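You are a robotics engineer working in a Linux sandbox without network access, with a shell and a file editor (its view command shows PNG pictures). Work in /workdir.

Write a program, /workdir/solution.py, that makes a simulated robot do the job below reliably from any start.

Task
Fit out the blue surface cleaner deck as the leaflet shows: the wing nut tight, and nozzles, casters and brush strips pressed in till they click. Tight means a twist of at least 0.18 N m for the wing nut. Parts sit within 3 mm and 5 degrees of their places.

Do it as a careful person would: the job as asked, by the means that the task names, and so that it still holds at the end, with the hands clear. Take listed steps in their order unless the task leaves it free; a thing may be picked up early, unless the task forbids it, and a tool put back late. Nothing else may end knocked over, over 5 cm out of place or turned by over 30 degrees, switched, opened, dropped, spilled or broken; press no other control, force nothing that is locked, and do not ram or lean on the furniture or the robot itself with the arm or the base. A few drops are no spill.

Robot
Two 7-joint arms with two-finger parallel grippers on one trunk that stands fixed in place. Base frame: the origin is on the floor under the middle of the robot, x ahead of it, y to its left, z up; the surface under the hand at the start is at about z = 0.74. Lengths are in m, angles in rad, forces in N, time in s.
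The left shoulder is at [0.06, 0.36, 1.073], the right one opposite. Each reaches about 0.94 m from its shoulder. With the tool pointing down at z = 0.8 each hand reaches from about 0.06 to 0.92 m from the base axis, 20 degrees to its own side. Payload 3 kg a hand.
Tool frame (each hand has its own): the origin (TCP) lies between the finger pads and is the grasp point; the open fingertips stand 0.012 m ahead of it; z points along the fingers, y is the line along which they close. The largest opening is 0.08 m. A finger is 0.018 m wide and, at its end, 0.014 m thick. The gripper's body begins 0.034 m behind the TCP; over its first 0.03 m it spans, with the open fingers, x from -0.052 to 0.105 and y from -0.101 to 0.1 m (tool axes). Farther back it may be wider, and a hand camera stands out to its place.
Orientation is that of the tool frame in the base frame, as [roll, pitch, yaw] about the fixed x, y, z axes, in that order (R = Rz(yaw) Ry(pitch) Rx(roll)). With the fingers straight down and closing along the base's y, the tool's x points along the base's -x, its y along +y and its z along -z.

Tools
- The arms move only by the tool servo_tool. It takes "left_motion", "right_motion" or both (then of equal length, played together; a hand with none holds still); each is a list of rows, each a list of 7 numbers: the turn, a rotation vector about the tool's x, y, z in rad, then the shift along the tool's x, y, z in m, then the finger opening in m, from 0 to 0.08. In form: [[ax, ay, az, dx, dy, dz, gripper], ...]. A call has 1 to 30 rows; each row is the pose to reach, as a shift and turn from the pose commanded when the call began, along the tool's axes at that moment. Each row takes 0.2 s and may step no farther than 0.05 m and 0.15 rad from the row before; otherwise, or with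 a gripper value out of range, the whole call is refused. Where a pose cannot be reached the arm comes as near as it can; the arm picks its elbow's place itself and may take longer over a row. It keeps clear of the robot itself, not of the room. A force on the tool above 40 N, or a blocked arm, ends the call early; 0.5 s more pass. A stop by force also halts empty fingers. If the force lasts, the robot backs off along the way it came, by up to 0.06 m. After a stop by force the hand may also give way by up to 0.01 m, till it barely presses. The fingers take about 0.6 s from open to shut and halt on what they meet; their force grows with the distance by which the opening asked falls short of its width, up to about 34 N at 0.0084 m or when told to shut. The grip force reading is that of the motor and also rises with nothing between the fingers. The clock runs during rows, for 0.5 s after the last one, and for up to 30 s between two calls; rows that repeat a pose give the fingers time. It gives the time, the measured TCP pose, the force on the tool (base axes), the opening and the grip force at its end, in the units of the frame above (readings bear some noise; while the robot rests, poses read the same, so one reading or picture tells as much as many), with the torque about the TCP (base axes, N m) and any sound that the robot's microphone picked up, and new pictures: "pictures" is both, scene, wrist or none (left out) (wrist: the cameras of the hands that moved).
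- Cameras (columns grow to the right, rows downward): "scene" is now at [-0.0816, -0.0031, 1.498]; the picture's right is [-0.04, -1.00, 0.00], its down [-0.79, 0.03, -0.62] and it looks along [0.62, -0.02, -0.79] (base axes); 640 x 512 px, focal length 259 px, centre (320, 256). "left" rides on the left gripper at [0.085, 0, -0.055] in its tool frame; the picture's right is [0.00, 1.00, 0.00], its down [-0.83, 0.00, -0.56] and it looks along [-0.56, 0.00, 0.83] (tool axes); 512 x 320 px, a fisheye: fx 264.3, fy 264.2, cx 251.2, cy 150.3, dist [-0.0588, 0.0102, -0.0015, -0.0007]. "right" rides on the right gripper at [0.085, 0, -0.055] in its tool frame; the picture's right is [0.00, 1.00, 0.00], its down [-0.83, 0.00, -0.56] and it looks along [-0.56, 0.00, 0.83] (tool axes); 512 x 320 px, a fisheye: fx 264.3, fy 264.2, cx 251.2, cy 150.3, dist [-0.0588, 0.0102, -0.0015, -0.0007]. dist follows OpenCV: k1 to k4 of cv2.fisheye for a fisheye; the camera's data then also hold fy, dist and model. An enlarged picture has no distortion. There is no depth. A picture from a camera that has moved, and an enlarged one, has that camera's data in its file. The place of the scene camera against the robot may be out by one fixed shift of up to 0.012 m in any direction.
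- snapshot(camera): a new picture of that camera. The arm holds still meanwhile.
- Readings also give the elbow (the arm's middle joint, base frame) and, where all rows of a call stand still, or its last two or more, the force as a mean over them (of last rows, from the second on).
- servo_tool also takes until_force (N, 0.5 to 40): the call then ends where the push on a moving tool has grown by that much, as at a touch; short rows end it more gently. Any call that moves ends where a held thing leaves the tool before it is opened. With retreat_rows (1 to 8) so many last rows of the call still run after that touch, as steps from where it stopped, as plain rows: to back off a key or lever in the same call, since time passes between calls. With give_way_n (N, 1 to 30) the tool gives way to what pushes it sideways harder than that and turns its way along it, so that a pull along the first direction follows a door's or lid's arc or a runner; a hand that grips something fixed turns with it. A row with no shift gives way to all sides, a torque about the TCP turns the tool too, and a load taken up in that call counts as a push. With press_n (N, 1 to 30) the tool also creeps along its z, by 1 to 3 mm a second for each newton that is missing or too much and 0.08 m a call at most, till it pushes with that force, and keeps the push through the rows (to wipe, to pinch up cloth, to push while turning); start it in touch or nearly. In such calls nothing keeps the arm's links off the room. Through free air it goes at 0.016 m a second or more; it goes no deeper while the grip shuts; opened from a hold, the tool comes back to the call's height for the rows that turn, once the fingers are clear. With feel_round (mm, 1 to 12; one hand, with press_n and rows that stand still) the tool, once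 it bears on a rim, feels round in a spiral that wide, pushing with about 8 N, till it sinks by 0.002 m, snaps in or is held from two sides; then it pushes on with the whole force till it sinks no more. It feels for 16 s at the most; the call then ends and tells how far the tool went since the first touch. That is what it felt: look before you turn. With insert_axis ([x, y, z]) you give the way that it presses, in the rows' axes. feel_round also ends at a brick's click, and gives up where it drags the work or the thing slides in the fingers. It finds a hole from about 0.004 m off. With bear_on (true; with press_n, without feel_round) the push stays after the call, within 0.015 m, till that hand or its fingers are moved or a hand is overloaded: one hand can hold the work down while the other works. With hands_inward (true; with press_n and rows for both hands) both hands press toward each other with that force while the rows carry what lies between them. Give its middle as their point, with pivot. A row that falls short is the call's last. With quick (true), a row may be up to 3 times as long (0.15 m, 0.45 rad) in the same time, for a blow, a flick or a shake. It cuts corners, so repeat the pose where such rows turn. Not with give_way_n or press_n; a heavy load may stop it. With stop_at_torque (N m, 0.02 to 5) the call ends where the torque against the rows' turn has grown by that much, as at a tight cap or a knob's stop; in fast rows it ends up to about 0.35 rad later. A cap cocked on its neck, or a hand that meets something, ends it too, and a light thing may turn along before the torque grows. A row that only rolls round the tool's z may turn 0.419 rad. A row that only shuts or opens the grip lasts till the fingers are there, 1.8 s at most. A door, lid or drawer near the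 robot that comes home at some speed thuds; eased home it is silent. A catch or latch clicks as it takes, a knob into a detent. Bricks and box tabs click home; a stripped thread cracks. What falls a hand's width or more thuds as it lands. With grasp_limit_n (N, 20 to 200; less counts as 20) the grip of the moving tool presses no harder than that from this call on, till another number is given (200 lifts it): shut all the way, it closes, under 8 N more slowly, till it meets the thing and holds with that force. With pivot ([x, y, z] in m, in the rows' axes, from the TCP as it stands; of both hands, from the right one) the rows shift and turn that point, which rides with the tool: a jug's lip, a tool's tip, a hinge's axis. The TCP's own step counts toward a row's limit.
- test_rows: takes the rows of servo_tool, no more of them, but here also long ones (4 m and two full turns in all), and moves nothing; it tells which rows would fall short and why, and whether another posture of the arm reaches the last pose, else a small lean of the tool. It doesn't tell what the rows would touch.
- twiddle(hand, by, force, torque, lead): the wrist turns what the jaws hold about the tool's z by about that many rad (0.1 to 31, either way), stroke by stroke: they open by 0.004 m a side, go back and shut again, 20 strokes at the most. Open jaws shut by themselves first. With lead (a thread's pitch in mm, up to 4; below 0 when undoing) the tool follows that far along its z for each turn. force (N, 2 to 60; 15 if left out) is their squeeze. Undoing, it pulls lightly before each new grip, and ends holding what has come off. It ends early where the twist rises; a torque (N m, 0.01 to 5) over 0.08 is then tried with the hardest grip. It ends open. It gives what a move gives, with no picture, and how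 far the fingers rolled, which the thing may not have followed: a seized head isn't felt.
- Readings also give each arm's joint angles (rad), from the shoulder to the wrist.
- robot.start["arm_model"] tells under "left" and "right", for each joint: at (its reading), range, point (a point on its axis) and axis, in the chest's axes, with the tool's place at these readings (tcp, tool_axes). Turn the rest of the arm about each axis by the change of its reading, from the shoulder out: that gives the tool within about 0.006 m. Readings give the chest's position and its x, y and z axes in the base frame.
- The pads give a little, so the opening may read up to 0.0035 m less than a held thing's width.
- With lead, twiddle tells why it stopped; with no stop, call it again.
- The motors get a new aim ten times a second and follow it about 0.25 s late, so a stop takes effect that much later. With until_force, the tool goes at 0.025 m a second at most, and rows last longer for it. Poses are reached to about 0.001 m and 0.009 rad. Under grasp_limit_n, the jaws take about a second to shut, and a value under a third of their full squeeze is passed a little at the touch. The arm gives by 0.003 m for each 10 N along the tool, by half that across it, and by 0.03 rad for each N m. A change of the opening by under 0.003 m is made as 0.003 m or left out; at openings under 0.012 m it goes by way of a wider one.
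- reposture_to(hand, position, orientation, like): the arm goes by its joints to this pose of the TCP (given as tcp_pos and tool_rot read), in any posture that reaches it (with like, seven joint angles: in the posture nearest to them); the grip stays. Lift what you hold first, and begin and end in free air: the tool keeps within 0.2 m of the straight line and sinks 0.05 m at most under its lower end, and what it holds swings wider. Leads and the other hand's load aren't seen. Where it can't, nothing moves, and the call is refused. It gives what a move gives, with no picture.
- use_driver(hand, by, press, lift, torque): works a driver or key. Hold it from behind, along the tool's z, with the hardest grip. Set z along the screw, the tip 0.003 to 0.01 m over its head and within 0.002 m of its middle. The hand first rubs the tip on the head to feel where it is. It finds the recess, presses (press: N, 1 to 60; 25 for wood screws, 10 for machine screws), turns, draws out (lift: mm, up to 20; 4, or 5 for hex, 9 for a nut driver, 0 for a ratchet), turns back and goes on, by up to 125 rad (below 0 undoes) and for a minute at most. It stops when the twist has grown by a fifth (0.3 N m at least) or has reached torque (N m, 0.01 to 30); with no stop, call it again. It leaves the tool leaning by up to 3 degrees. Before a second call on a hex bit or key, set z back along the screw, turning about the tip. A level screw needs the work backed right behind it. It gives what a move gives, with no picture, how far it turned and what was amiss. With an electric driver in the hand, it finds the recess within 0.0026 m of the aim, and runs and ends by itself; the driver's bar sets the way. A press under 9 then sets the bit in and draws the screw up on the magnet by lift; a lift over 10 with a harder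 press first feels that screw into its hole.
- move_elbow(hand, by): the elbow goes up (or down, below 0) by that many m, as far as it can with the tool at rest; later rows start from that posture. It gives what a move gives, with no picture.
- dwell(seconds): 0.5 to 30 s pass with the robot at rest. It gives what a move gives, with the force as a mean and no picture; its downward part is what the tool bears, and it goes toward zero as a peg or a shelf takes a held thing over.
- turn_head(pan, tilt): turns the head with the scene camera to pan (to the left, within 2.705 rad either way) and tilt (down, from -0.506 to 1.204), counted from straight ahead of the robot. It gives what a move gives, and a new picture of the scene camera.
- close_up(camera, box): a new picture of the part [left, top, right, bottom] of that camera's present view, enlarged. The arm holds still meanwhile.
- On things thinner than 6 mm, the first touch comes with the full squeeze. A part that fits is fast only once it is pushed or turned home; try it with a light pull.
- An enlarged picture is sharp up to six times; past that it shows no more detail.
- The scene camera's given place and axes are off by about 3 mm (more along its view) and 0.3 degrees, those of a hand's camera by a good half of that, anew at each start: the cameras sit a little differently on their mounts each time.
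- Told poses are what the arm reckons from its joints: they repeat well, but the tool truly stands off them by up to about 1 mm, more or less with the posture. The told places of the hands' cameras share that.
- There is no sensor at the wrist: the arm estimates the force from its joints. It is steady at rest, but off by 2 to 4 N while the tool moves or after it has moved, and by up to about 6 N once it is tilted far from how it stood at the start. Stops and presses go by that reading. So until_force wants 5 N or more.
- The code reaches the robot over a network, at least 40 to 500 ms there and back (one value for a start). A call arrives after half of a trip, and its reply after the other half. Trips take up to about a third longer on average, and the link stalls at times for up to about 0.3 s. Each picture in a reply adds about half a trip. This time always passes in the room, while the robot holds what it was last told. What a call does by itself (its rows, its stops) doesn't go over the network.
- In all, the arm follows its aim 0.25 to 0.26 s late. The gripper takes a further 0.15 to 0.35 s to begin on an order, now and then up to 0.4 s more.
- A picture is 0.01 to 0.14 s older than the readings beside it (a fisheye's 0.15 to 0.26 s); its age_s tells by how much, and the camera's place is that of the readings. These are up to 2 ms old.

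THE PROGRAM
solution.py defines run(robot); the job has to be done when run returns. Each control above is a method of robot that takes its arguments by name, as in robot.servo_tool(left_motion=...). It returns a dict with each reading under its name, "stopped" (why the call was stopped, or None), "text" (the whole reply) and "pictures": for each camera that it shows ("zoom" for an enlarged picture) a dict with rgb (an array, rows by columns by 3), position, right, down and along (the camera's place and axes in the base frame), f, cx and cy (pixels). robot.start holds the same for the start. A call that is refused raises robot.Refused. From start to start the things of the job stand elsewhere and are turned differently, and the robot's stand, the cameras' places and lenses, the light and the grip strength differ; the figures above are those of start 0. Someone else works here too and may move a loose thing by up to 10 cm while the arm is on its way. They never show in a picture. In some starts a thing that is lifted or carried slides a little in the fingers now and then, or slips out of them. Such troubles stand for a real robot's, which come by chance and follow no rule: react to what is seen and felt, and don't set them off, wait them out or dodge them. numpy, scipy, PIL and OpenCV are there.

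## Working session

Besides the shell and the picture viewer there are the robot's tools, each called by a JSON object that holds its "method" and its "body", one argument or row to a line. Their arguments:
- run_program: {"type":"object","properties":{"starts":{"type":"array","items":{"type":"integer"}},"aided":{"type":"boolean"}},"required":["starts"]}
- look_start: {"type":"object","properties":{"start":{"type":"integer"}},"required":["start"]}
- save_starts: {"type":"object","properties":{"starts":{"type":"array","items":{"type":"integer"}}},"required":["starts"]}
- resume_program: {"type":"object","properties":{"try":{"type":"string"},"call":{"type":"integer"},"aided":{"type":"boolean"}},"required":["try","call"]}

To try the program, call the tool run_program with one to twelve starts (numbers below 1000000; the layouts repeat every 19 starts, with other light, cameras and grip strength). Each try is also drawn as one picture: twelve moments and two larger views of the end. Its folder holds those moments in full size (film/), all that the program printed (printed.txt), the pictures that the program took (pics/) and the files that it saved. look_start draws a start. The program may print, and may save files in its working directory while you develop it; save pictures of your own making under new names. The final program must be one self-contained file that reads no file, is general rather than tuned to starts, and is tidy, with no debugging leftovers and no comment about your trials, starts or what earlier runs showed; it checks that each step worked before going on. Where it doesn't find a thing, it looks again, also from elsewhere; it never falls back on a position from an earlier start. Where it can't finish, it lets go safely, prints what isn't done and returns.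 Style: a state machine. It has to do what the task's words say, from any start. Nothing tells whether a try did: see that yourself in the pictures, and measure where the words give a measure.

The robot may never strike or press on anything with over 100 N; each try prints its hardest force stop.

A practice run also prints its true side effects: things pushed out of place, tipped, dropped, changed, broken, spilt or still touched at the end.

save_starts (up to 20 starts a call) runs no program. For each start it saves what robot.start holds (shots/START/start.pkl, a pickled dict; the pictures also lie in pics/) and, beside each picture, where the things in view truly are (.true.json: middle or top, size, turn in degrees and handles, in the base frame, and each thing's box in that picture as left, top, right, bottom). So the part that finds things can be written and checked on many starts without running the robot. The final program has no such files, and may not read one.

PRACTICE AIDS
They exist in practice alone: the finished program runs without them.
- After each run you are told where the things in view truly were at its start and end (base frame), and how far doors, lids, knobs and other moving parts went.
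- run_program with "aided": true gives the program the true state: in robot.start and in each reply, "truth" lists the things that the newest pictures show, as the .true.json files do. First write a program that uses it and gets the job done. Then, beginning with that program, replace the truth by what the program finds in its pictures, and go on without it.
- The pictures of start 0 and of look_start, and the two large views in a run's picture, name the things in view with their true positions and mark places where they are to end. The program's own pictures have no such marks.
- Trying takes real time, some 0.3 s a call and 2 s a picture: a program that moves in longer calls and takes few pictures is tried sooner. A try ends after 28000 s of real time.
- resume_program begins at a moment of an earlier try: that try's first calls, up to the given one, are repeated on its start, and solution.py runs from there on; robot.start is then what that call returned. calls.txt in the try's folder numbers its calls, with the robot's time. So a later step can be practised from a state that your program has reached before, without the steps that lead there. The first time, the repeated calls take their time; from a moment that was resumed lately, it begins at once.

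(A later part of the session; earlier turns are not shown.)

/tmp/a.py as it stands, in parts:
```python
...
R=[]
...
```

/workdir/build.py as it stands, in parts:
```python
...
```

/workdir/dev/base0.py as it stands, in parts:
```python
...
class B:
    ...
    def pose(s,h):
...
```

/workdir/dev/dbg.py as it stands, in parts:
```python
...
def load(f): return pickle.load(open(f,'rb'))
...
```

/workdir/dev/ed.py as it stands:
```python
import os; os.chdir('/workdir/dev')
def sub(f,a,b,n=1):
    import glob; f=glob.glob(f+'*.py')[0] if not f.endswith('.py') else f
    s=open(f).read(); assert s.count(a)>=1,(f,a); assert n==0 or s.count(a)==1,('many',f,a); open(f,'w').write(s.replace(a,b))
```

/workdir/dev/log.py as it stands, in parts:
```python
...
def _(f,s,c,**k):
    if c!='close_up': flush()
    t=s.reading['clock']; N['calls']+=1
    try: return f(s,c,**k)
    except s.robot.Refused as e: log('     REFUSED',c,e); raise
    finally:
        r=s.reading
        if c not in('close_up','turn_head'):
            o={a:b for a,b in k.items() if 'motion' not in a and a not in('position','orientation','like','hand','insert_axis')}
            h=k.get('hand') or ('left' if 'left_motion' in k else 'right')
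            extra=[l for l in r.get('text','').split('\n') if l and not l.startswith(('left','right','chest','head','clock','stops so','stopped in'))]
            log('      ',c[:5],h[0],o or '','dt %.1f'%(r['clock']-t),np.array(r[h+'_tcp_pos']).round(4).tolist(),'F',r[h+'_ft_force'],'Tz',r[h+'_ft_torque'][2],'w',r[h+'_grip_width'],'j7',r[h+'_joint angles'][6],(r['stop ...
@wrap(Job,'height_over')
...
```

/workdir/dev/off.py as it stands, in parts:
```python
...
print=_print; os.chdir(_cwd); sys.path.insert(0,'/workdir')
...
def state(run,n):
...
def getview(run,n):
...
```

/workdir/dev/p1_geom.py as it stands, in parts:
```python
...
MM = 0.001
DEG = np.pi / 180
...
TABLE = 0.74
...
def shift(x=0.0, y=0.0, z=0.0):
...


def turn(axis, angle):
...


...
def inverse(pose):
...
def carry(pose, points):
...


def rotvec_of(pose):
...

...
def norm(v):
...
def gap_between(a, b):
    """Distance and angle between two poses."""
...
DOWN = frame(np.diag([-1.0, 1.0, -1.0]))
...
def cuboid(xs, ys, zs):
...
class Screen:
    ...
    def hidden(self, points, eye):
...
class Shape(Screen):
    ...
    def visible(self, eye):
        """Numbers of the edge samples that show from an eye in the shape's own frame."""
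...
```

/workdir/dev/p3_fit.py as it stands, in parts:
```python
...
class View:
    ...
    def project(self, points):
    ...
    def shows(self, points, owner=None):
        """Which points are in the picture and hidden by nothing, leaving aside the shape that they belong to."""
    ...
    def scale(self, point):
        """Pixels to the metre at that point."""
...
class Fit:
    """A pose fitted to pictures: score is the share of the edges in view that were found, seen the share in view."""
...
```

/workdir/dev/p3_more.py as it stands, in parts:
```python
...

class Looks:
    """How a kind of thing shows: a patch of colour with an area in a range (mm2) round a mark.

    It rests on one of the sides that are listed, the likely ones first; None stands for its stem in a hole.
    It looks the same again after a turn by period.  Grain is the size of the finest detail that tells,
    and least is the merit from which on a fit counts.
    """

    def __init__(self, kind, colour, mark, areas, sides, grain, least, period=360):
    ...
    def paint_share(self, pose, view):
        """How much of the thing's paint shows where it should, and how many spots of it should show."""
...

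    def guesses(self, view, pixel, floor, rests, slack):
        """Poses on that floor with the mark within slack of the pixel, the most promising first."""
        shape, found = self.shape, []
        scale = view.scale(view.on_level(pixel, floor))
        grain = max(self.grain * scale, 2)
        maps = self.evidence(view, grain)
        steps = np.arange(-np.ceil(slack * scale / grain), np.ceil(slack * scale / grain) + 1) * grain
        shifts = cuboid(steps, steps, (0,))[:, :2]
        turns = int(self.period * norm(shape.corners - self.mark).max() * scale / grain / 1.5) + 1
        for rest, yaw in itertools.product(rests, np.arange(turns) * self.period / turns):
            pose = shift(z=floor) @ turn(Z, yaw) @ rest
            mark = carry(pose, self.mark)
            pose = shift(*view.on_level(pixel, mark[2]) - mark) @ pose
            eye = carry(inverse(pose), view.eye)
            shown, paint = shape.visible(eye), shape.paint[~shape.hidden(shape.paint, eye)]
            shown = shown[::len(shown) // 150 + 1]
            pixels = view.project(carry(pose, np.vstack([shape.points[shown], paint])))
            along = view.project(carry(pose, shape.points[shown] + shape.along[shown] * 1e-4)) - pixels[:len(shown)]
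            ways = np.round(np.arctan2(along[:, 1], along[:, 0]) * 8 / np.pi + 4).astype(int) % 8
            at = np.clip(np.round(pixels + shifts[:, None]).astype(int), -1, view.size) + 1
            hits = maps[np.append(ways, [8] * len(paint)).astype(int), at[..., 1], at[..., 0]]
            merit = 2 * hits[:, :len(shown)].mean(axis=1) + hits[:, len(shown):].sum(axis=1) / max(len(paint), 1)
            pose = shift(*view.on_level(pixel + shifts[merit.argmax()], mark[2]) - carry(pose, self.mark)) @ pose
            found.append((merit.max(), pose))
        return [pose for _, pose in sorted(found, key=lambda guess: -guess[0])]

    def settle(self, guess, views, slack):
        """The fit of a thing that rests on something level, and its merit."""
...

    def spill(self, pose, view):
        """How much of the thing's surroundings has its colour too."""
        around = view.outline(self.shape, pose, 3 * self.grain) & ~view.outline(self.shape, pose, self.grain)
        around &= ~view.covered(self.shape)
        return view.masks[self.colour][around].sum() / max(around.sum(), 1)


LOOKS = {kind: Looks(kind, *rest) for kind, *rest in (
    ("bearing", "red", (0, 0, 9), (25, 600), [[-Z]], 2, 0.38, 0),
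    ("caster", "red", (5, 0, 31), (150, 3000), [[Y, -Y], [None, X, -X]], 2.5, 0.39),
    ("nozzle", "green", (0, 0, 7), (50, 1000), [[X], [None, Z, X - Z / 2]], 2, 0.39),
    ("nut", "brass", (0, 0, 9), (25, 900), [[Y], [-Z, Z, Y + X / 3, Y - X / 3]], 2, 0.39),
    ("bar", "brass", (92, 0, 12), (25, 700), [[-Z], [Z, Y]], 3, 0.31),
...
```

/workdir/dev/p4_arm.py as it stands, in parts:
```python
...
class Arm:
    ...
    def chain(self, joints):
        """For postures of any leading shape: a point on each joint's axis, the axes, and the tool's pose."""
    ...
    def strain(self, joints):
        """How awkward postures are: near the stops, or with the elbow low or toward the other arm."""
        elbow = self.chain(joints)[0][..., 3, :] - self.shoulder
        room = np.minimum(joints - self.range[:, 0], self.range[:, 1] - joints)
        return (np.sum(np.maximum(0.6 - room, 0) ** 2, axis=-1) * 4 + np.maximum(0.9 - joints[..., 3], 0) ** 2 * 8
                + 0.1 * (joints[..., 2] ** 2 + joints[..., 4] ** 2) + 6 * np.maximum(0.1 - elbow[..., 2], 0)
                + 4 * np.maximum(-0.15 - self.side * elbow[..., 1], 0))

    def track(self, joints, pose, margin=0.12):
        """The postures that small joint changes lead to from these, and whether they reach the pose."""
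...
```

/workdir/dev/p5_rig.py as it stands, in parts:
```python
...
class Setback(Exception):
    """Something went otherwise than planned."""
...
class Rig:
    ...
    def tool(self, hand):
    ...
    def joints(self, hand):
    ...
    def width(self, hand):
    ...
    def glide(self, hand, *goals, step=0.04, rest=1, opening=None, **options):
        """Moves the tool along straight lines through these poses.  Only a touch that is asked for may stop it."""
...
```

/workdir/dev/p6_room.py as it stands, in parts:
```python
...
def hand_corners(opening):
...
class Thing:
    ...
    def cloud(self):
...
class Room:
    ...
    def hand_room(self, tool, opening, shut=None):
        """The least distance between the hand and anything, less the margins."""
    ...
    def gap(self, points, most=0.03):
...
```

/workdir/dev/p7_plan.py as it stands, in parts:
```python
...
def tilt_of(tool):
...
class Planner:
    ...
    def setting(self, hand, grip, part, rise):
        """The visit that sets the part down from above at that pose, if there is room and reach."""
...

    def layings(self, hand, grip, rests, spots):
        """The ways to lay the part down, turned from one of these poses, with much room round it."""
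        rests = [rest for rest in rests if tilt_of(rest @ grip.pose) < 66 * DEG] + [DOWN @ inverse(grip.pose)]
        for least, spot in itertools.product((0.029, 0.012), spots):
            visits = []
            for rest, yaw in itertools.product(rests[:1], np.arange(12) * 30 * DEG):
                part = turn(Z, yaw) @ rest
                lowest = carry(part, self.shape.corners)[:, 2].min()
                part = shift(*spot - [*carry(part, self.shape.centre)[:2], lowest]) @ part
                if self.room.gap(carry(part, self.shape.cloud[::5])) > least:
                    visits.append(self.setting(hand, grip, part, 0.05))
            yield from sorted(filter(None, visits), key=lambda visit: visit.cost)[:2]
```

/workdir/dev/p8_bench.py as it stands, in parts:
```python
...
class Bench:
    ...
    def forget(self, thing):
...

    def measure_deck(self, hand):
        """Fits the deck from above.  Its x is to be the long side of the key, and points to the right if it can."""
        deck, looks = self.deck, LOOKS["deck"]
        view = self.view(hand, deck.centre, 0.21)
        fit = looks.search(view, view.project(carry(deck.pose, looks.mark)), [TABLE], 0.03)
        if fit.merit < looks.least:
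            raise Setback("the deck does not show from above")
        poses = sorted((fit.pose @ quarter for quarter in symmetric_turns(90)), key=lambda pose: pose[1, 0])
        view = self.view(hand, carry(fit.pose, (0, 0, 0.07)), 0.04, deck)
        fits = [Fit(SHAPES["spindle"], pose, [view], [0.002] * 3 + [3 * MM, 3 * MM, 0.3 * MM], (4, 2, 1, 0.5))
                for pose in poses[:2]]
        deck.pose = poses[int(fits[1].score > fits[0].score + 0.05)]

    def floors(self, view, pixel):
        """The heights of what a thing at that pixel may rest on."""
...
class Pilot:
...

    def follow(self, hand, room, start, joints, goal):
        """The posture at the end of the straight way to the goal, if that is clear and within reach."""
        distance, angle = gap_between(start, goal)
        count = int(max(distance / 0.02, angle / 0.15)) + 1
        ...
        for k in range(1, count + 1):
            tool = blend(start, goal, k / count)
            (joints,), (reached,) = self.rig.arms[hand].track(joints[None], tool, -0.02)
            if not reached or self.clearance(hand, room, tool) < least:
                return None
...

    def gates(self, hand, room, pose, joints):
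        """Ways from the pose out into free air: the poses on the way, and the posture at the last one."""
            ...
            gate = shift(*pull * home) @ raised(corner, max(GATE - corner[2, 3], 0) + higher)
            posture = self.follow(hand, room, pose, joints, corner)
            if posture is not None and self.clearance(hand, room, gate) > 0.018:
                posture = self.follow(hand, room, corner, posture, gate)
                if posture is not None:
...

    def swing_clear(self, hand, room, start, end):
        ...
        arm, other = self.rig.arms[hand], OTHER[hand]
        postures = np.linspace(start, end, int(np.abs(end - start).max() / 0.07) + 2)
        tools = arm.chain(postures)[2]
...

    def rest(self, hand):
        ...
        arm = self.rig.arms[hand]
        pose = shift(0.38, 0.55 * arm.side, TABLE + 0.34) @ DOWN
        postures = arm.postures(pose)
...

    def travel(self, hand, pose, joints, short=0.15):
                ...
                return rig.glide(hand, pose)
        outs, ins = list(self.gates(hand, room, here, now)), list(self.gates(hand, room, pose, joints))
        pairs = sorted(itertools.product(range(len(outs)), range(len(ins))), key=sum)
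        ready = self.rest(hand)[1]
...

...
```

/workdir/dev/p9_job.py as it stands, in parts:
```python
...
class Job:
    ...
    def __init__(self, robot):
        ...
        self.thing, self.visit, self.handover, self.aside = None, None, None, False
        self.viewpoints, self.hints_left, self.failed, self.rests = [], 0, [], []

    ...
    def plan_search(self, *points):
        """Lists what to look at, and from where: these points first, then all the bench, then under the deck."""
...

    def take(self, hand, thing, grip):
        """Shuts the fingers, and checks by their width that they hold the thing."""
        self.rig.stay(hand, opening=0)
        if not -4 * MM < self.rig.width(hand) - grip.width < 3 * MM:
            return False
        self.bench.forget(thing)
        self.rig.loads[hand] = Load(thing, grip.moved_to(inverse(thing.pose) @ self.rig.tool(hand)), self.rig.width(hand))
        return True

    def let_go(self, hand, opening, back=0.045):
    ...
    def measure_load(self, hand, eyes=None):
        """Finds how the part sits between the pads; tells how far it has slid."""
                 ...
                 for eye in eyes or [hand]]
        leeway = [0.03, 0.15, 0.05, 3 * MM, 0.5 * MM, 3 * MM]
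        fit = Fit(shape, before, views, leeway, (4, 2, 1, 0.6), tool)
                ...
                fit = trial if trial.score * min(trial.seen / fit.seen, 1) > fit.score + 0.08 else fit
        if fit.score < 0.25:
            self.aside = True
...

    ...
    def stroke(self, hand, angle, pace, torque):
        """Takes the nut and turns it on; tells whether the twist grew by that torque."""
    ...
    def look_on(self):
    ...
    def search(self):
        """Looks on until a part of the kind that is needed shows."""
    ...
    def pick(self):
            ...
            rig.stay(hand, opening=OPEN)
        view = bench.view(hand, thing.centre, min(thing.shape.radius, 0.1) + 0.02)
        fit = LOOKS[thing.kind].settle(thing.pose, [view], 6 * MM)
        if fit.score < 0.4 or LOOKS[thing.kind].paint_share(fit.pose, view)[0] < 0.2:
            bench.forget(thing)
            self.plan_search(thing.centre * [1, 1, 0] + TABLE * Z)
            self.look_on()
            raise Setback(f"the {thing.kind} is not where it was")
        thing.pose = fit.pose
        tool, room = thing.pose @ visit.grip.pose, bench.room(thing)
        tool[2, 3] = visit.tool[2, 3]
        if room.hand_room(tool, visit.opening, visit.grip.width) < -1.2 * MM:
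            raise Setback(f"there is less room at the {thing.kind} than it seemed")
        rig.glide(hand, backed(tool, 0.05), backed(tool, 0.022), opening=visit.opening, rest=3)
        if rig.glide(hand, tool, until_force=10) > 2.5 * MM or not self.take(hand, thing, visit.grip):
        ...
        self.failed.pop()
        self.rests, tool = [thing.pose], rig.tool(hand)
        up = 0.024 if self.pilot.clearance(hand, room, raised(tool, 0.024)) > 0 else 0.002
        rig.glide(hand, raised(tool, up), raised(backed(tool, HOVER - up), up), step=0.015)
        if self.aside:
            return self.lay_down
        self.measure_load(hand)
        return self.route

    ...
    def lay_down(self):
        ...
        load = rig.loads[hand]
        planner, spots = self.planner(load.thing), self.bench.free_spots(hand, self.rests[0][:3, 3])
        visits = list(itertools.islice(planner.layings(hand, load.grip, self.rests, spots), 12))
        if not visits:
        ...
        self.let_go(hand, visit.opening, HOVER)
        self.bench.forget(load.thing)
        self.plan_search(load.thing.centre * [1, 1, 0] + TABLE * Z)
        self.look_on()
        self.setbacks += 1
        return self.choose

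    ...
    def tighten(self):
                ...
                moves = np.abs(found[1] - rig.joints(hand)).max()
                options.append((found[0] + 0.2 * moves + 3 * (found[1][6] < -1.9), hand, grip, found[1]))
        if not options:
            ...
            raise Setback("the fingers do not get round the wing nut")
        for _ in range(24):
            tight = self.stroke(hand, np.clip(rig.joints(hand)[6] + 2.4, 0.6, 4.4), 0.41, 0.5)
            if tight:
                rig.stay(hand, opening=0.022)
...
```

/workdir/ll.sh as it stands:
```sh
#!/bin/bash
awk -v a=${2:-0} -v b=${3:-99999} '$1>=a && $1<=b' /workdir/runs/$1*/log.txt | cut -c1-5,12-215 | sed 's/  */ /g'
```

View /workdir/v/a.png

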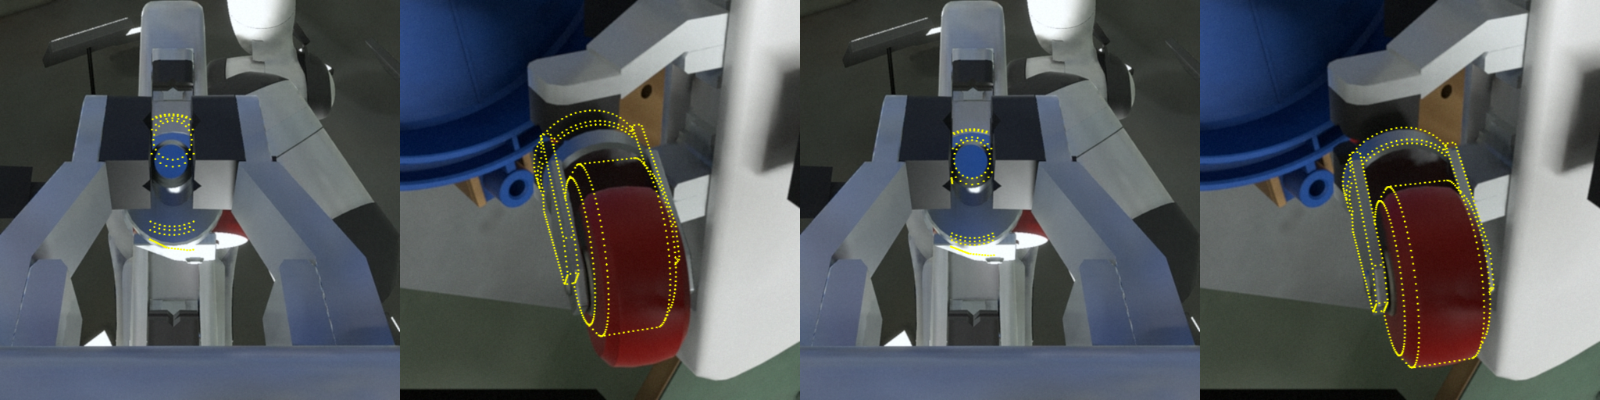

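```bash
cd /workdir; cat >> /tmp/a.py <<'E'
for lee,reaches in (([0.03,0.15,0.05,.003,.0005,.003],(6,3,1.5,.6)),([0.03,0.2,0.05,.008,.0005,.008],(6,3,1.5,.6)),([0.03,0.2,0.05,.008,.0005,.008],(10,6,3,1.5,.6)),([0.01,0.08,0.02,.008,.0005,.008],(8,5,3,3,1.5,.6))):
    t=time.time(); n=0; ok=0
    for pitch,x,z in itertools.product((0,-8,8),(-.004,0,.004),(0,-.004,.004)):
        f=Fit(shape,tool@shift(x,0,z)@turn(Y,pitch*DEG)@inverse(tool)@b,V,lee,reaches,tool); n+=1; ok+=gap_between(f.pose@shift(*shape.centre),b@shift(*shape.centre))[0]<.0015
    print(ok,n,(time.time()-t)/n)
E
python /tmp/a.py | tail -4
```

```text
4 27 0.02714122666252984
4 27 0.0271539776413529
8 27 0.03458079585322627
8 27 0.040217849943372935
```

```bash
cd /workdir/dev; python - <<'E'
from ed import *
sub('p3_more','''    def guesses(self, view, pixel, floor, rests, slack):''','''    def witnesses(self, view, pose):
        """Points on the thing's edges and paint that face the view, the map of evidence for each, and its weight."""
        shape, eye = self.shape, carry(inverse(pose), view.eye)
        shown, paint = shape.visible(eye), shape.paint[~shape.hidden(shape.paint, eye)]
        shown = shown[::len(shown) // 150 + 1]
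        points = carry(pose, shape.points[shown])
        along = view.project(points + shape.along[shown] @ pose[:3, :3].T * 1e-4) - view.project(points)
        ways = np.round(np.arctan2(along[:, 1], along[:, 0]) * 8 / np.pi + 4).astype(int) % 8
        counts = [len(shown), len(paint)]
        return (np.vstack([points, carry(pose, paint)]), np.append(ways, np.full(len(paint), 8)),
                np.repeat([2, 1] / np.maximum(counts, 1), counts))

    def guesses(self, view, pixel, floor, rests, slack):''')
sub('p3_more','''            eye = carry(inverse(pose), view.eye)
            shown, paint = shape.visible(eye), shape.paint[~shape.hidden(shape.paint, eye)]
            shown = shown[::len(shown) // 150 + 1]
            pixels = view.project(carry(pose, np.vstack([shape.points[shown], paint])))
            along = view.project(carry(pose, shape.points[shown] + shape.along[shown] * 1e-4)) - pixels[:len(shown)]
            ways = np.round(np.arctan2(along[:, 1], along[:, 0]) * 8 / np.pi + 4).astype(int) % 8
            at = np.clip(np.round(pixels + shifts[:, None]).astype(int), -1, view.size) + 1
            hits = maps[np.append(ways, [8] * len(paint)).astype(int), at[..., 1], at[..., 0]]
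            merit = 2 * hits[:, :len(shown)].mean(axis=1) + hits[:, len(shown):].sum(axis=1) / max(len(paint), 1)
''','''            points, layers, weights = self.witnesses(view, pose)
            merit = look_up(maps, layers, view.project(points) + shifts[:, None]) @ weights
''')
sub('p3_more','''class Looks:''','''def look_up(maps, layers, pixels):
    """Values from maps that have an empty border of one pixel."""
    at = np.clip(np.round(pixels).astype(int) + 1, 0, np.array(maps.shape[:0:-1]) - 1)
    return maps[layers, at[..., 1], at[..., 0]]


class Looks:''')
sub('p3_more','''    def spill(self''','''    def in_grip(self, views, tool, held):
        """The fit of a thing that was last known at held in the tool's frame, and may have slid between the pads."""
        shape, leeway, grain = self.shape, [0.03, 0.1, 0.05, 3 * MM, 0.5 * MM, 3 * MM], 0.6 * self.grain
        first = best = Fit(shape, tool @ held, views, leeway, (3, 1.5, 0.8, 0.6), tool)
        steps = np.arange(-7, 8) * grain
        shifts = cuboid(steps, (0,), steps) @ tool[:3, :3].T
        for spins_tried in ((0,), (-15, 15, -30, 30))[:1 + (shape.radius < 0.06)]:
            if best.score > 0.62:
                break
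            maps, found = [self.evidence(view, grain * view.scale(tool[:3, 3])) for view in views], []
            for pitch, spin in itertools.product(np.arange(-16, 17) * grain / shape.radius, spins_tried):
                pose, votes = tool @ turn(Y, pitch) @ held @ turn(Z, spin * DEG), 0
                for view, evidence in zip(views, maps):
                    points, layers, weights = self.witnesses(view, pose)
                    pixels = view.project(points + shifts[:, None])
                    votes = votes + look_up(evidence, layers, pixels) @ (weights * view.shows(points, shape))
                found.append((votes.max(), shift(*shifts[votes.argmax()]) @ pose))
            for _, guess in sorted(found, key=lambda guess: -guess[0])[:6]:
                fit = Fit(shape, guess, views, leeway, (1.5, 1.5, 0.8, 0.6), tool)
                if fit.score * min(fit.seen / max(first.seen, 0.01), 1) > best.score + (0.1 if best is first else 0):
                    best = fit
        return best

    def spill(self''')
sub('p3_more','[[Y], [-Z, Z, Y + X / 3, Y - X / 3]]','[[Y, Y + X / 3, Y - X / 3], [-Z, Z]]')
s=open('p9_job.py').read()
a=s.index('        leeway = [0.03, 0.15'); b=s.index('        if fit.score < 0.25:')
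s=s[:a]+'        fit = LOOKS[load.thing.kind].in_grip(views, tool, inverse(load.grip.pose))\n'+s[b:]
open('p9_job.py','w').write(s)
sub('p9','''        if self.aside:
            return self.lay_down
        self.measure_load(hand)
        return self.route''','''        return self.lay_down if self.aside else self.route''')
sub('p9','-4 * MM < self.rig.width(hand) - grip.width','-5 * MM < self.rig.width(hand) - grip.width')
sub('p8',"/ 0.07) + 2)","/ 0.07) + 3)")
sub('p8',"shift(0.38, 0.55 * arm.side, TABLE + 0.34)","shift(0.3, 0.68 * arm.side, TABLE + 0.34)")
sub('p4','''        """How awkward postures are: near the stops, or with the elbow low or toward the other arm."""
        elbow = self.chain(joints)[0][..., 3, :] - self.shoulder
''','''        """How awkward postures are: near the stops, the elbow low or toward the other arm, the wrist near the trunk."""
        points = self.chain(joints)[0]
        elbow, wrist = points[..., 3, :] - self.shoulder, points[..., 6, :2]
        crowding = (60 * np.maximum(0.3 - norm(wrist - self.shoulder[:2] * [1, -1]), 0)
                    + 40 * np.maximum(0.2 - norm(wrist - self.shoulder[:2]), 0)
                    + 10 * np.maximum(-0.25 - self.side * wrist[..., 1], 0))
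''')
sub('p4','''self.side * elbow[..., 1], 0))''','''self.side * elbow[..., 1], 0) + crowding)''')
E
cat > /tmp/b.py <<'E'
exec(open('/workdir/dev/off.py').read())
j=state('030_start9','0409_lay'); V=[getview('030_start9',n) for n in (408,409)]
h='right'; tool=j.rig.tool(h); load=j.rig.loads[h]; g0=state('030_start9','0392_pick').visit.grip.pose
for g in (g0,load.grip.pose):
    t=time.time(); f=LOOKS['caster'].in_grip(V,tool,inverse(g)); d=inverse(tool)@f.pose@g0; print(f.score,d[:3,3]/MM,rotvec_of(d)/DEG,time.time()-t)
print([ (r[2,:3]).round(2) for r in LOOKS['nut'].rests[0]])
E
python /tmp/b.py
```

```text
0.5214644564597627 [-9.174  0.148  1.172] [-0.753  1.535 -0.708] 1.736520528793335
0.537592800815117 [-8.172  0.052  1.457] [-0.464  0.53  -1.821] 1.53145432472229
[array([ 0., -1.,  0.]), array([-0.27, -0.96, -0.  ]), array([ 0.27, -0.96, -0.  ])]
```

```bash
cd /workdir; ./ll.sh 030_start9 168 176 | cut -c1-160;  ./ll.sh 030_start9 221 227; grep -i -E "nut|thread|N m" runs/030_start9/*.txt | grep -v log.txt | cut -c1-200 | head -5; ls runs/030_start9 | grep -v -E "^(v|s)[0-9]"
```

```text
 168 in hand [ 0.2 0. -0.1] [ 0.1 -0.8 0.6]
 169 seat moved [0.3 1. 0. ]
 169 view 168 nut 0.78/0.78/0.87 [ 0.515 -0.02 0.857]
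 169 view 169 spindle 0.87/0.87/0.44 [ 0.515 -0.019 0.808]
 170 servo r dt 2.2 [0.5146, -0.0199, 0.8501] F [1.2, 1.5, 0.9] Tz 0.16 w 0.0138 j7 -0.236 
 170 over 16.0 [0.3 0. ] [0.2 0. 0. ]
 171 servo r {'until_force': 7} dt 1.4 [0.5144, -0.02, 0.841] F [2.9, -0.5, 1.7] Tz 0.17 w 0.0138 j7 -0.229 stopped in row 1 (right hand): the force on the tool
 171 over 6.9 [ 0.5 -0.1] [0.2 0. 0. ]
 171 over 6.9 [ 0.5 -0.1] [0.2 0. 0. ]
 171 over 6.9 [ 0.5 -0.1] [0.2 0. 0. ]
 172 servo r {'press_n': 8} dt 1.9 [0.5144, -0.0199, 0.841] F [0.5, -2.3, 8.6] Tz 0.16 w 0.0138 j7 -0.229 
 172 over 6.9 [ 0.4 -0.1] [0.2 0.1 0. ]
 173 servo r dt 1.6 [0.5144, -0.0199, 0.841] F [2.9, -0.2, 1.7] Tz 0.13 w 0.0248 j7 -0.229 
 174 servo r dt 1.5 [0.5144, -0.0196, 0.8835] F [0.5, -1.1, 2.6] Tz 0.04 w 0.0248 j7 -0.264 
 175 servo r dt 1.3 [0.5141, -0.0194, 0.8858] F [0.8, -0.4, 0.9] Tz 0.12 w 0.0248 j7 -0.258 
 176 view 176 nut 0.85/0.85/1.00 [ 0.515 -0.019 0.834]
 176 == tighten
 221 servo l {'stop_at_torque': 0.5} dt 3.5 [0.5145, -0.0198, 0.8353] F [-0.5, -1.1, 1.3] Tz 0.01 w 0.0139 j7 -2.056 stopped in row 10 (left hand): the torque grew by the amount asked; the commanded pos
 222 servo l dt 1.8 [0.5145, -0.0198, 0.8353] F [0.4, -1.2, 0.3] Tz -0.09 w 0.0219 j7 -2.056 
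 223 servo l {'stop_at_torque': 0.4} dt 1.8 [0.5146, -0.0198, 0.8353] F [1.4, 0.9, 0.1] Tz -0.21 w 0.0138 j7 -2.1 stopped in row 4 (left hand): the torque grew by the amount asked; the commanded pose is
 224 servo l dt 1.3 [0.5146, -0.0198, 0.8353] F [1.1, 0.8, 0.1] Tz -0.18 w 0.0519 j7 -2.098 
 225 servo l dt 1.5 [0.5141, -0.0197, 0.8801] F [1.7, 0.3, -0.6] Tz -0.22 w 0.0519 j7 -2.149 
 227 ## nut fitted and tight
 227 view 226 nut 0.62/0.62/1.00 [ 0.515 -0.02 0.828]
 227 view 227 bar 0.80/0.80/0.93 [ 0.514 -0.02 0.811]
 227 == next_step
 227 == choose
 227 == pick nozzle right tilt 15 cost 0.1 at [0.717, -0.315, 0.755] spot [0.0, 0.0, -7.0] w 9 
runs/030_start9/printed.txt:tighten: the fingers do not hold the wing nut by its hub
runs/030_start9/printed.txt:nut fitted and tight
calls.txt
film
film.png
log.txt
pics
printed.txt
solution.py
```

```bash
cd /workdir/dev; python - <<'E'
from ed import *
sub('p9','3 * (found[1][6] < -1.9)','3 * (found[1][6] > 0.5)')
sub('p9','''            tight = self.stroke(hand, np.clip(rig.joints(hand)[6] + 2.4, 0.6, 4.4), 0.41, 0.5)
''','''            astray = (middle - rig.tool(hand)[:3, 3]) * [1, 1, 0]
            if norm(astray) > MM:
                rig.glide(hand, shift(*astray) @ rig.tool(hand))
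            tight = self.stroke(hand, np.clip(1.5 - rig.joints(hand)[6], 0.3, 4.4), 0.41, 0.5)
''')
sub('p9','''        for _ in range(24):
''','''        middle = nut.pose[:3, 3]
        for _ in range(24):
''')
s=open('p7_plan.py').read()
a=s.index('    def layings')
s=s[:a]+'''    def layings(self, hand, grip, lay, spots):
        """The ways to put the part down with much room round it: as it lay before, or else with the hand upright."""
        for rest, least, spot in itertools.product((lay, DOWN @ inverse(grip.pose)), (0.029, 0.012), spots):
            visits = []
            for yaw in np.arange(12) * 30 * DEG if tilt_of(rest @ grip.pose) < 66 * DEG else ():
                part = turn(Z, yaw) @ rest
                tips = carry(part @ grip.pose, hand_corners(grip.width + 10 * MM)[0])[:, 2].min()
                lowest = min(carry(part, self.shape.corners)[:, 2].min(), tips - MM)
                part = shift(*spot - [*carry(part, self.shape.centre)[:2], lowest]) @ part
                if self.room.gap(carry(part, self.shape.cloud[::5])) > least:
                    visits.append(self.setting(hand, grip, part, 0.05))
            yield from sorted(filter(None, visits), key=lambda visit: visit.cost)[:2]
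'''
open('p7_plan.py','w').write(s)
sub('p9','self.viewpoints, self.hints_left, self.failed, self.rests = [], 0, [], []','self.viewpoints, self.hints_left, self.failed, self.lay = [], 0, [], None')
sub('p9','self.rests, tool = [thing.pose], rig.tool(hand)','self.lay, tool = thing.pose, rig.tool(hand)')
sub('p9','self.rests[0][:3, 3]','self.lay[:3, 3]')
sub('p9','load.grip, self.rests, spots','load.grip, self.lay, spots')
sub('p8','''    def follow(self, hand, room, start, joints, goal):''','''    def follow(self, hand, room, start, joints, goal, margin=-0.02):''')
sub('p8','track(joints[None], tool, -0.02)','track(joints[None], tool, margin)')
sub('p8','def gates(self, hand, room, pose, joints):','def gates(self, hand, room, pose, joints, margin=-0.02):')
sub('p8','self.follow(hand, room, pose, joints, corner)','self.follow(hand, room, pose, joints, corner, margin)')
sub('p8','self.follow(hand, room, corner, posture, gate)','self.follow(hand, room, corner, posture, gate, margin)')
sub('p8','''        outs, ins = list(self.gates(hand, room, here, now)), list(self.gates(hand, room, pose, joints))
''','''        outs = list(self.gates(hand, room, here, now)) or list(self.gates(hand, room, here, now, -0.6))
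        ins = list(self.gates(hand, room, pose, joints))
''')
sub('p9','''        view = bench.view(hand, thing.centre, min(thing.shape.radius, 0.1) + 0.02)
        fit = LOOKS[thing.kind].settle(thing.pose, [view], 6 * MM)
        if fit.score < 0.4 or LOOKS[thing.kind].paint_share(fit.pose, view)[0] < 0.2:
            bench.forget(thing)
            self.plan_search(thing.centre * [1, 1, 0] + TABLE * Z)
            self.look_on()
            raise Setback(f"the {thing.kind} is not where it was")
        thing.pose = fit.pose
        tool, room = thing.pose @ visit.grip.pose, bench.room(thing)
        tool[2, 3] = visit.tool[2, 3]
        if room.hand_room(tool, visit.opening, visit.grip.width) < -1.2 * MM:
            raise Setback(f"there is less room at the {thing.kind} than it seemed")
''','''        if not bench.confirm(hand, thing):
            self.look_for(thing)
            raise Setback(f"the {thing.kind} is not where it was")
        tool, room = thing.pose @ visit.grip.pose, bench.room(thing)
        distance, angle = gap_between(tool, visit.tool)
        tool[2, 3] = visit.tool[2, 3]
        if distance > 0.012 or angle > 12 * DEG or room.hand_room(tool, visit.opening, visit.grip.width) < -1.2 * MM:
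            self.failed.pop()
            raise Setback(f"the {thing.kind} lies otherwise than it seemed")
''')
sub('p9','''    def take(self, hand, thing, grip):''','''    def look_for(self, thing):
        """Drops what is known of a thing, and looks anew where it was last."""
        self.bench.forget(thing)
        self.plan_search(thing.centre * [1, 1, 0] + TABLE * Z)
        self.look_on()

    def take(self, hand, thing, grip):''')
sub('p9','''        self.bench.forget(load.thing)
        self.plan_search(load.thing.centre * [1, 1, 0] + TABLE * Z)
        self.look_on()
''','''        self.look_for(load.thing)
''')
sub('p9','''            self.bench.forget(thing)
            self.plan_search(self.bench.deck.pose[:3, 3])
            self.look_on()
''','''            self.look_for(thing)
''')
sub('p8','''    def measure_deck(self, hand):''','''    def confirm(self, hand, thing):
        """Fits a loose part anew from close by; tells whether it is still there."""
        looks, view = LOOKS[thing.kind], self.view(hand, thing.centre, min(thing.shape.radius, 0.1) + 0.02)
        fit, pixel = looks.settle(thing.pose, [view], 6 * MM), view.project(carry(thing.pose, looks.mark))
        if fit.merit < 0.75 and thing.shape.radius < 0.06:
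            other = looks.search(view, pixel, self.floors(view, pixel), 0.01)
            fit = other if other.merit > fit.merit + 0.08 else fit
        if fit.score < 0.4 or looks.paint_share(fit.pose, view)[0] < 0.2:
            return False
        thing.pose = fit.pose
        return True

    def measure_deck(self, hand):''')
sub('log.py',"""            extra=[l for l in r.get('text','').split('\\n') if l and not l.startswith(('left','right','chest','head','clock','stops so','stopped in'))]""","""            extra=[l[:150] for l in r.get('text','').split('\\n') if l and not l.startswith(('left_','right_','chest','head','clock','stops so')) and not (r['stopped'] and l.startswith('stopped in'))]""")
E
cd /workdir; python build.py log
```

```text
(no output)
```

{"method": "run_program", "body": {
  "starts": [1,9,0,7]
}}

```text
start 1: the program ran to its end; ended at 357 s after 182 calls; force stops 0; side effects: none; picture: runs/031_start1/film.png
truly, at the start (base frame, m): ball bearing middle [0.356, -0.334, 0.744], turned -69.0 degrees; spray bar middle [0.552, -0.438, 0.749], turned -160.0 degrees; wing nut middle [0.324, -0.455, 0.747], turned 77.0 degrees; cleaner nozzle middle [0.415, -0.423, 0.75], turned -177.0 degrees; cleaner nozzle middle [0.291, -0.288, 0.75], turned -30.0 degrees; stem caster middle [0.671, -0.199, 0.753], turned -35.0 degrees; stem caster middle [0.732, -0.295, 0.753], turned 112.0 degrees; stem caster middle [0.382, -0.189, 0.753], turned 91.0 degrees; stem caster middle [0.27, -0.182, 0.753], turned 23.0 degrees; brush strip middle [0.398, 0.415, 0.758], turned 1.0 degrees; brush strip middle [0.469, 0.21, 0.758], turned 176.0 degrees; brush strip middle [0.46, 0.288, 0.758], turned 0.0 degrees; brush strip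 middle [0.46, 0.338, 0.758], turned 0.0 degrees; leaflet middle [0.749, 0.08, 0.873], turned -99.0 degrees; cleaner deck middle [0.465, -0.02, 0.79], turned -90.0 degrees; parts block middle [0.495, -0.275, 0.751], turned -90.0 degrees
truly, at the end (base frame, m): ball bearing middle [0.465, -0.02, 0.796], turned -28.0 degrees; spray bar middle [0.465, -0.02, 0.81], turned -90.0 degrees; wing nut middle [0.465, -0.02, 0.832], turned 13.0 degrees; cleaner nozzle middle [0.415, -0.423, 0.75], turned -177.0 degrees; cleaner nozzle middle [0.291, -0.288, 0.75], turned -30.0 degrees; stem caster middle [0.671, -0.199, 0.753], turned -35.0 degrees; stem caster middle [0.732, -0.295, 0.753], turned 112.0 degrees; stem caster middle [0.382, -0.189, 0.753], turned 91.0 degrees; stem caster middle [0.27, -0.182, 0.753], turned 23.0 degrees; brush strip middle [0.398, 0.415, 0.758], turned 1.0 degrees; brush strip middle [0.469, 0.21, 0.758], turned 176.0 degrees; brush strip middle [0.46, 0.288, 0.758], turned 0.0 degrees; brush strip middle [0.46, 0.338, 0.758], turned 0.0 degrees; cleaner deck middle [0.465, -0.02, 0.79], turned -90.0 degrees; parts block middle [0.495, -0.275, 0.751], turned -90.0 degrees; leaflet middle [0.749, 0.08, 0.873], turned -99.0 degrees
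bearing fitted
bar fitted
pick: the nut lies otherwise than it seemed
pick: the nut has slipped out of the right hand
pick: the right arm finds no clear way
tighten: the fingers do not hold the wing nut by its hub
tighten: the left arm finds no clear way
tighten: the left arm finds no clear way
tighten: the left arm finds no clear way
tighten: the left arm finds no clear way
tighten: the left arm finds no clear way
tighten: the left arm finds no clear way
tighten: the left arm finds no clear way
tighten: the left arm finds no clear way
not done: nut, nozzle, nozzle, caster, caster, caster, caster, strip, strip, strip, strip
the left arm finds no clear way

start 9: the program ran to its end; ended at 415 s after 216 calls; force stops 0; side effects: none; picture: runs/031_start9/film.png
truly, at the start (base frame, m): ball bearing middle [0.331, -0.091, 0.744], turned 106.0 degrees; spray bar middle [0.56, -0.383, 0.749], turned -2.0 degrees; wing nut middle [0.405, -0.261, 0.747], turned 89.0 degrees; cleaner nozzle middle [0.361, -0.239, 0.75], turned -69.0 degrees; cleaner nozzle middle [0.705, -0.327, 0.75], turned 41.0 degrees; stem caster middle [0.391, -0.402, 0.753], turned 170.0 degrees; stem caster middle [0.499, -0.187, 0.753], turned -81.0 degrees; stem caster middle [0.689, -0.218, 0.753], turned 15.0 degrees; stem caster middle [0.424, -0.194, 0.753], turned 100.0 degrees; brush strip middle [0.559, 0.173, 0.758], turned 5.0 degrees; brush strip middle [0.51, 0.238, 0.758], turned 0.0 degrees; brush strip middle [0.527, 0.318, 0.758], turned -7.0 degrees; brush strip middle [0.475, 0.404, 0.758], turned -180.0 degrees; cleaner deck middle [0.515, -0.02, 0.79], turned -90.0 degrees; parts block middle [0.545, -0.275, 0.751], turned -90.0 degrees; new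 piston middle [0.48, 0.515, 0.772], turned -90.0 degrees
truly, at the end (base frame, m): ball bearing middle [0.516, -0.02, 0.796], turned -95.0 degrees; spray bar middle [0.515, -0.02, 0.81], turned 90.0 degrees; wing nut middle [0.515, -0.02, 0.832], turned -102.0 degrees; cleaner nozzle middle [0.361, -0.239, 0.75], turned -69.0 degrees; cleaner nozzle middle [0.705, -0.327, 0.75], turned 41.0 degrees; stem caster middle [0.391, -0.402, 0.753], turned 170.0 degrees; stem caster middle [0.499, -0.187, 0.753], turned -81.0 degrees; stem caster middle [0.689, -0.218, 0.753], turned 15.0 degrees; stem caster middle [0.424, -0.194, 0.753], turned 100.0 degrees; brush strip middle [0.559, 0.173, 0.758], turned 5.0 degrees; brush strip middle [0.51, 0.238, 0.758], turned 0.0 degrees; brush strip middle [0.527, 0.318, 0.758], turned -7.0 degrees; brush strip middle [0.475, 0.404, 0.758], turned -180.0 degrees; cleaner deck middle [0.515, -0.02, 0.79], turned -90.0 degrees; parts block middle [0.545, -0.275, 0.751], turned -90.0 degrees; leaflet middle [0.812, 0.056, 0.873], turned -90.0 degrees
bearing fitted
bar fitted
pick: the right arm finds no clear way
tighten: the wing nut is not down and tight
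tighten: the left arm finds no clear way
tighten: the left arm finds no clear way
tighten: the left arm finds no clear way
tighten: the left arm finds no clear way
tighten: the left arm finds no clear way
tighten: the left arm finds no clear way
tighten: the left arm finds no clear way
tighten: the left arm finds no clear way
tighten: the left arm finds no clear way
tighten: the left arm finds no clear way
tighten: the left arm finds no clear way
not done: nut, nozzle, nozzle, caster, caster, caster, caster, strip, strip, strip, strip
the left arm finds no clear way

start 0: the program ran to its end; ended at 1007 s after 536 calls; force stops 0; side effects: sc caster0 is still touched; picture: runs/031_start0/film.png
truly, at the start (base frame, m): ball bearing middle [0.351, -0.113, 0.744], turned 126.0 degrees; spray bar middle [0.569, -0.439, 0.749], turned 0.0 degrees; wing nut middle [0.401, -0.32, 0.747], turned -104.0 degrees; cleaner nozzle middle [0.668, -0.521, 0.75], turned 29.0 degrees; cleaner nozzle middle [0.345, -0.249, 0.75], turned 151.0 degrees; stem caster middle [0.699, -0.168, 0.753], turned 82.0 degrees; stem caster middle [0.401, -0.412, 0.753], turned -102.0 degrees; stem caster middle [0.564, -0.251, 0.753], turned -111.0 degrees; stem caster middle [0.536, -0.506, 0.753], turned -33.0 degrees; brush strip middle [0.415, 0.113, 0.758], turned -3.0 degrees; brush strip middle [0.514, 0.182, 0.758], turned -3.0 degrees; brush strip middle [0.51, 0.238, 0.758], turned 0.0 degrees; brush strip middle [0.526, 0.368, 0.758], turned -3.0 degrees; cleaner deck middle [0.515, -0.07, 0.79], turned -90.0 degrees; parts block middle [0.545, -0.325, 0.751], turned -90.0 degrees
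truly, at the end (base frame, m): ball bearing middle [0.516, -0.07, 0.796], turned -41.0 degrees; spray bar middle [0.515, -0.07, 0.81], turned 90.0 degrees; wing nut middle [0.515, -0.07, 0.827], turned 41.0 degrees; cleaner nozzle middle [0.515, 0.022, 0.82], turned 31.0 degrees; cleaner nozzle middle [0.515, -0.162, 0.821], turned 130.0 degrees; stem caster middle [0.325, -0.676, 1.07], turned 90.0 degrees; stem caster middle [0.633, 0.042, 0.82], turned -90.0 degrees; stem caster middle [0.564, -0.251, 0.753], turned -111.0 degrees; stem caster middle [0.633, -0.192, 0.82], turned -90.0 degrees; brush strip middle [0.415, 0.113, 0.758], turned -3.0 degrees; brush strip middle [0.514, 0.182, 0.758], turned -3.0 degrees; brush strip middle [0.51, 0.238, 0.758], turned 0.0 degrees; brush strip middle [0.526, 0.368, 0.758], turned -3.0 degrees; pressure knob middle [0.54, 0.63, 0.825], turned -90.0 degrees; scrap tray middle [0.51, 0.83, 0.753], turned -90.0 degrees; new piston middle [0.48, 0.465, 0.772], turned -90.0 degrees
pick: the bearing lies otherwise than it seemed
bearing fitted
seat: the bar did not go home
bar fitted
pick: the nut lies otherwise than it seemed
nut fitted and tight
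nozzle fitted
nozzle fitted
hand_over: the right arm finds no clear way
caster fitted
caster fitted
hand_over: the right arm finds no clear way
hand_over: the right arm finds no clear way
hand_over: the right arm finds no clear way
hand_over: the right arm finds no clear way
hand_over: the right arm finds no clear way
hand_over: the right arm finds no clear way
hand_over: the right arm finds no clear way
hand_over: the right arm finds no clear way
hand_over: the right arm finds no clear way
hand_over: the right arm finds no clear way
not done: caster, caster, strip, strip, strip, strip

start 7: the program ran to its end; ended at 161 s after 80 calls; force stops 0; side effects: none; picture: runs/031_start7/film.png
truly, at the start (base frame, m): ball bearing middle [0.581, -0.378, 0.744], turned -90.0 degrees; spray bar middle [0.402, -0.455, 0.749], turned -157.0 degrees; wing nut middle [0.304, -0.188, 0.747], turned 30.0 degrees; cleaner nozzle middle [0.635, -0.291, 0.75], turned 117.0 degrees; cleaner nozzle middle [0.299, -0.252, 0.75], turned -172.0 degrees; stem caster middle [0.337, -0.323, 0.753], turned -86.0 degrees; stem caster middle [0.391, -0.204, 0.753], turned -63.0 degrees; stem caster middle [0.651, -0.084, 0.753], turned 89.0 degrees; stem caster middle [0.653, -0.223, 0.753], turned -66.0 degrees; brush strip middle [0.368, 0.175, 0.758], turned -12.0 degrees; brush strip middle [0.47, 0.438, 0.758], turned -11.0 degrees; brush strip middle [0.355, 0.26, 0.758], turned -2.0 degrees; brush strip middle [0.435, 0.351, 0.758], turned -7.0 degrees; parts block middle [0.495, -0.275, 0.751], turned -90.0 degrees; cleaner deck middle [0.465, -0.02, 0.79], turned -90.0 degrees; leaflet middle [0.817, 0.025, 0.873], turned -87.0 degrees
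truly, at the end (base frame, m): ball bearing middle [0.465, -0.02, 0.796], turned 125.0 degrees; spray bar middle [0.402, -0.455, 0.749], turned -157.0 degrees; wing nut middle [0.304, -0.188, 0.747], turned 30.0 degrees; cleaner nozzle middle [0.635, -0.291, 0.75], turned 117.0 degrees; cleaner nozzle middle [0.299, -0.252, 0.75], turned -172.0 degrees; stem caster middle [0.337, -0.323, 0.753], turned -86.0 degrees; stem caster middle [0.391, -0.204, 0.753], turned -63.0 degrees; stem caster middle [0.651, -0.084, 0.753], turned 89.0 degrees; stem caster middle [0.653, -0.223, 0.753], turned -66.0 degrees; brush strip middle [0.368, 0.175, 0.758], turned -12.0 degrees; brush strip middle [0.47, 0.438, 0.758], turned -11.0 degrees; brush strip middle [0.355, 0.26, 0.758], turned -2.0 degrees; brush strip middle [0.435, 0.351, 0.758], turned -7.0 degrees; pressure knob middle [0.49, 0.68, 0.825], turned -90.0 degrees; new piston middle [0.43, 0.515, 0.772], turned -90.0 degrees; piston collar middle [0.43, 0.515, 0.747], turned -90.0 degrees
seat: the bearing has slipped out of the right hand
not done: bearing, bar, nut, nozzle, nozzle, caster, caster, caster, caster, strip, strip, strip, strip
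```

```bash
cd /workdir; ./ll.sh 031_start9 166 178 | cut -c1-190|head -22; echo; ./ll.sh 031_start7 50 64 | cut -c1-190 | grep -v view
```

```text
 166 servo l dt 3.1 [0.5133, -0.0227, 0.8396] F [-1.0, 1.3, -1.5] Tz -0.35 w 0.0519 j7 2.073 left hand out of reach, approached as far as the arm can: row 3 (row 3: joint 7 at its end (1 is 
 167 servo l dt 1.1 [0.5145, -0.0197, 0.8395] F [-0.1, 0.7, -0.1] Tz -0.3 w 0.0519 j7 2.068 left joints allow a turn about the tool's z of: [5.76, 0.0]
 168 servo l {'stop_at_torque': 0.5} dt 2.1 [0.5147, -0.0194, 0.8395] F [2.7, -1.3, 0.4] Tz -0.37 w 0.0139 j7 1.77 left joints allow a turn about the tool's z of: [5.411, -0.175]
 169 servo l dt 1.8 [0.5147, -0.0194, 0.8396] F [1.5, 0.3, -1.2] Tz -0.25 w 0.0519 j7 2.073 left hand out of reach, approached as far as the arm can: row 2 (row 2: joint 7 at its end (1 is a
 170 servo l {'stop_at_torque': 0.5} dt 2.1 [0.5147, -0.0194, 0.8395] F [2.6, -0.4, -0.6] Tz -0.31 w 0.0139 j7 1.782 left joints allow a turn about the tool's z of: [5.411, -0.175]
 171 servo l dt 1.8 [0.5149, -0.0193, 0.8391] F [1.7, -0.3, 0.5] Tz -0.31 w 0.0519 j7 2.073 left hand out of reach, approached as far as the arm can: row 2 (row 2: joint 7 at its end (1 is a
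 172 servo l {'stop_at_torque': 0.5} dt 2.1 [0.5148, -0.0195, 0.8395] F [0.5, -1.3, -2.5] Tz -0.31 w 0.0139 j7 1.773 left joints allow a turn about the tool's z of: [5.411, -0.175]
 173 servo l dt 1.9 [0.5141, -0.0199, 0.84] F [1.7, 1.0, -1.8] Tz -0.19 w 0.0519 j7 2.073 left hand out of reach, approached as far as the arm can: row 2 (row 2: joint 7 at its end (1 is at 
 174 servo l dt 1.1 [0.515, -0.0197, 0.8399] F [1.3, -2.1, -1.4] Tz -0.24 w 0.0519 j7 2.07 left joints allow a turn about the tool's z of: [5.585, 0.0]
 175 servo l {'stop_at_torque': 0.5} dt 2.1 [0.5152, -0.0198, 0.8398] F [1.2, 0.8, -1.2] Tz -0.3 w 0.0138 j7 1.784 left joints allow a turn about the tool's z of: [5.411, -0.175]
 176 servo l dt 1.7 [0.5146, -0.02, 0.8394] F [2.7, 0.6, -1.3] Tz -0.17 w 0.0519 j7 2.075 left hand out of reach, approached as far as the arm can: row 2 (row 2: joint 7 at its end (1 is at 
 177 servo l {'stop_at_torque': 0.5} dt 1.9 [0.515, -0.0194, 0.8396] F [0.5, 0.5, -0.9] Tz -0.17 w 0.0139 j7 1.775 left joints allow a turn about the tool's z of: [5.411, -0.175]
 178 servo l dt 1.7 [0.5149, -0.0197, 0.8398] F [3.1, -0.7, -0.1] Tz -0.19 w 0.0519 j7 2.077 left hand out of reach, approached as far as the arm can: row 2 (row 2: joint 7 at its end (1 is 

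 50 + strip [0.47 0.438 0.758] yaw 79 z [-0. 0. 1.]
 50 == survey
 50 == next_step
 50 == choose
 50 == pick bearing right tilt 0 cost 0.0 at [0.583, -0.377, 0.753] spot [0.0, 0.0, 5.0] w 32 
 51 repos l dt 6.3 [0.2998, 0.68, 1.0802] F [-0.1, 0.4, 1.5] Tz -0.16 w 0.08 j7 -0.922 
 52 servo l dt 1.1 [0.2998, 0.6798, 1.0799] F [0.5, 0.3, 2.0] Tz -0.16 w 0.08 j7 -0.923 left joints allow a turn about the tool's z of: [3.665, -3.84]
 53 repos r dt 3.5 [0.4725, -0.5743, 1.0391] F [-0.1, -1.1, -0.6] Tz 0.06 w 0.08 j7 0.145 
 54 repos r dt 2.3 [0.5828, -0.3769, 0.9801] F [-0.6, -0.9, -1.4] Tz -0.03 w 0.08 j7 1.237 
 55 servo r dt 1.9 [0.5831, -0.3768, 0.8136] F [-1.5, -1.4, -0.1] Tz 0.05 w 0.08 j7 1.304 right joints allow a turn about the tool's z of: [1.571, -5.585]
 57 servo r dt 2.2 [0.5813, -0.3779, 0.7754] F [-0.1, -0.4, -0.7] Tz 0.06 w 0.048 j7 1.386 right joints allow a turn about the tool's z of: [1.571, -5.76]
 58 servo r {'until_force': 10} dt 1.7 [0.5812, -0.3781, 0.7531] F [-0.6, 0.0, -0.3] Tz 0.14 w 0.048 j7 1.389 right joints allow a turn about the tool's z of: [1.571, -5.76]
 59 servo r dt 2.2 [0.5811, -0.3782, 0.753] F [-0.6, 0.0, -0.4] Tz 0.17 w 0.0304 j7 1.389 right joints allow a turn about the tool's z of: [1.571, -5.76]
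 59 - bearing [ 0.581 -0.378 0.745]
 60 servo r dt 1.9 [0.5802, -0.3771, 0.8131] F [-0.5, -0.6, -0.6] Tz -0.1 w 0.0304 j7 1.363 right joints allow a turn about the tool's z of: [1.571, -5.585]
 60 == route
 60 == seat bearing right tilt 0 cost 0.0 at [0.465, -0.018, 0.805] spot [0.0, 0.0, 5.0] w 32 
 61 servo r dt 2.6 [0.5802, -0.3774, 0.9802] F [-0.2, -0.4, -0.5] Tz -0.03 w 0.0304 j7 1.299 right joints allow a turn about the tool's z of: [0.698, -4.887]
 62 repos r dt 2.9 [0.556, -0.1885, 0.9804] F [-1.2, -0.6, -0.9] Tz 0.0 w 0.0304 j7 -0.169 
 63 repos r dt 3.1 [0.4649, -0.0191, 0.9797] F [-1.4, -0.8, 0.7] Tz 0.01 w 0.0 j7 -1.63 stopped (right hand): the held thing left the tool; the commanded pose is now the measured one heard: 
 63 ## seat: the bearing has slipped out of the right hand
 63 == recover
 63 == choose
 63 == search
 64 servo r dt 2.0 [0.4463, 0.0133, 0.9782] F [-1.0, -1.0, -0.6] Tz 0.04 w 0.0 j7 -0.812 right joints allow a turn about the tool's z of: [2.967, -2.793]
```

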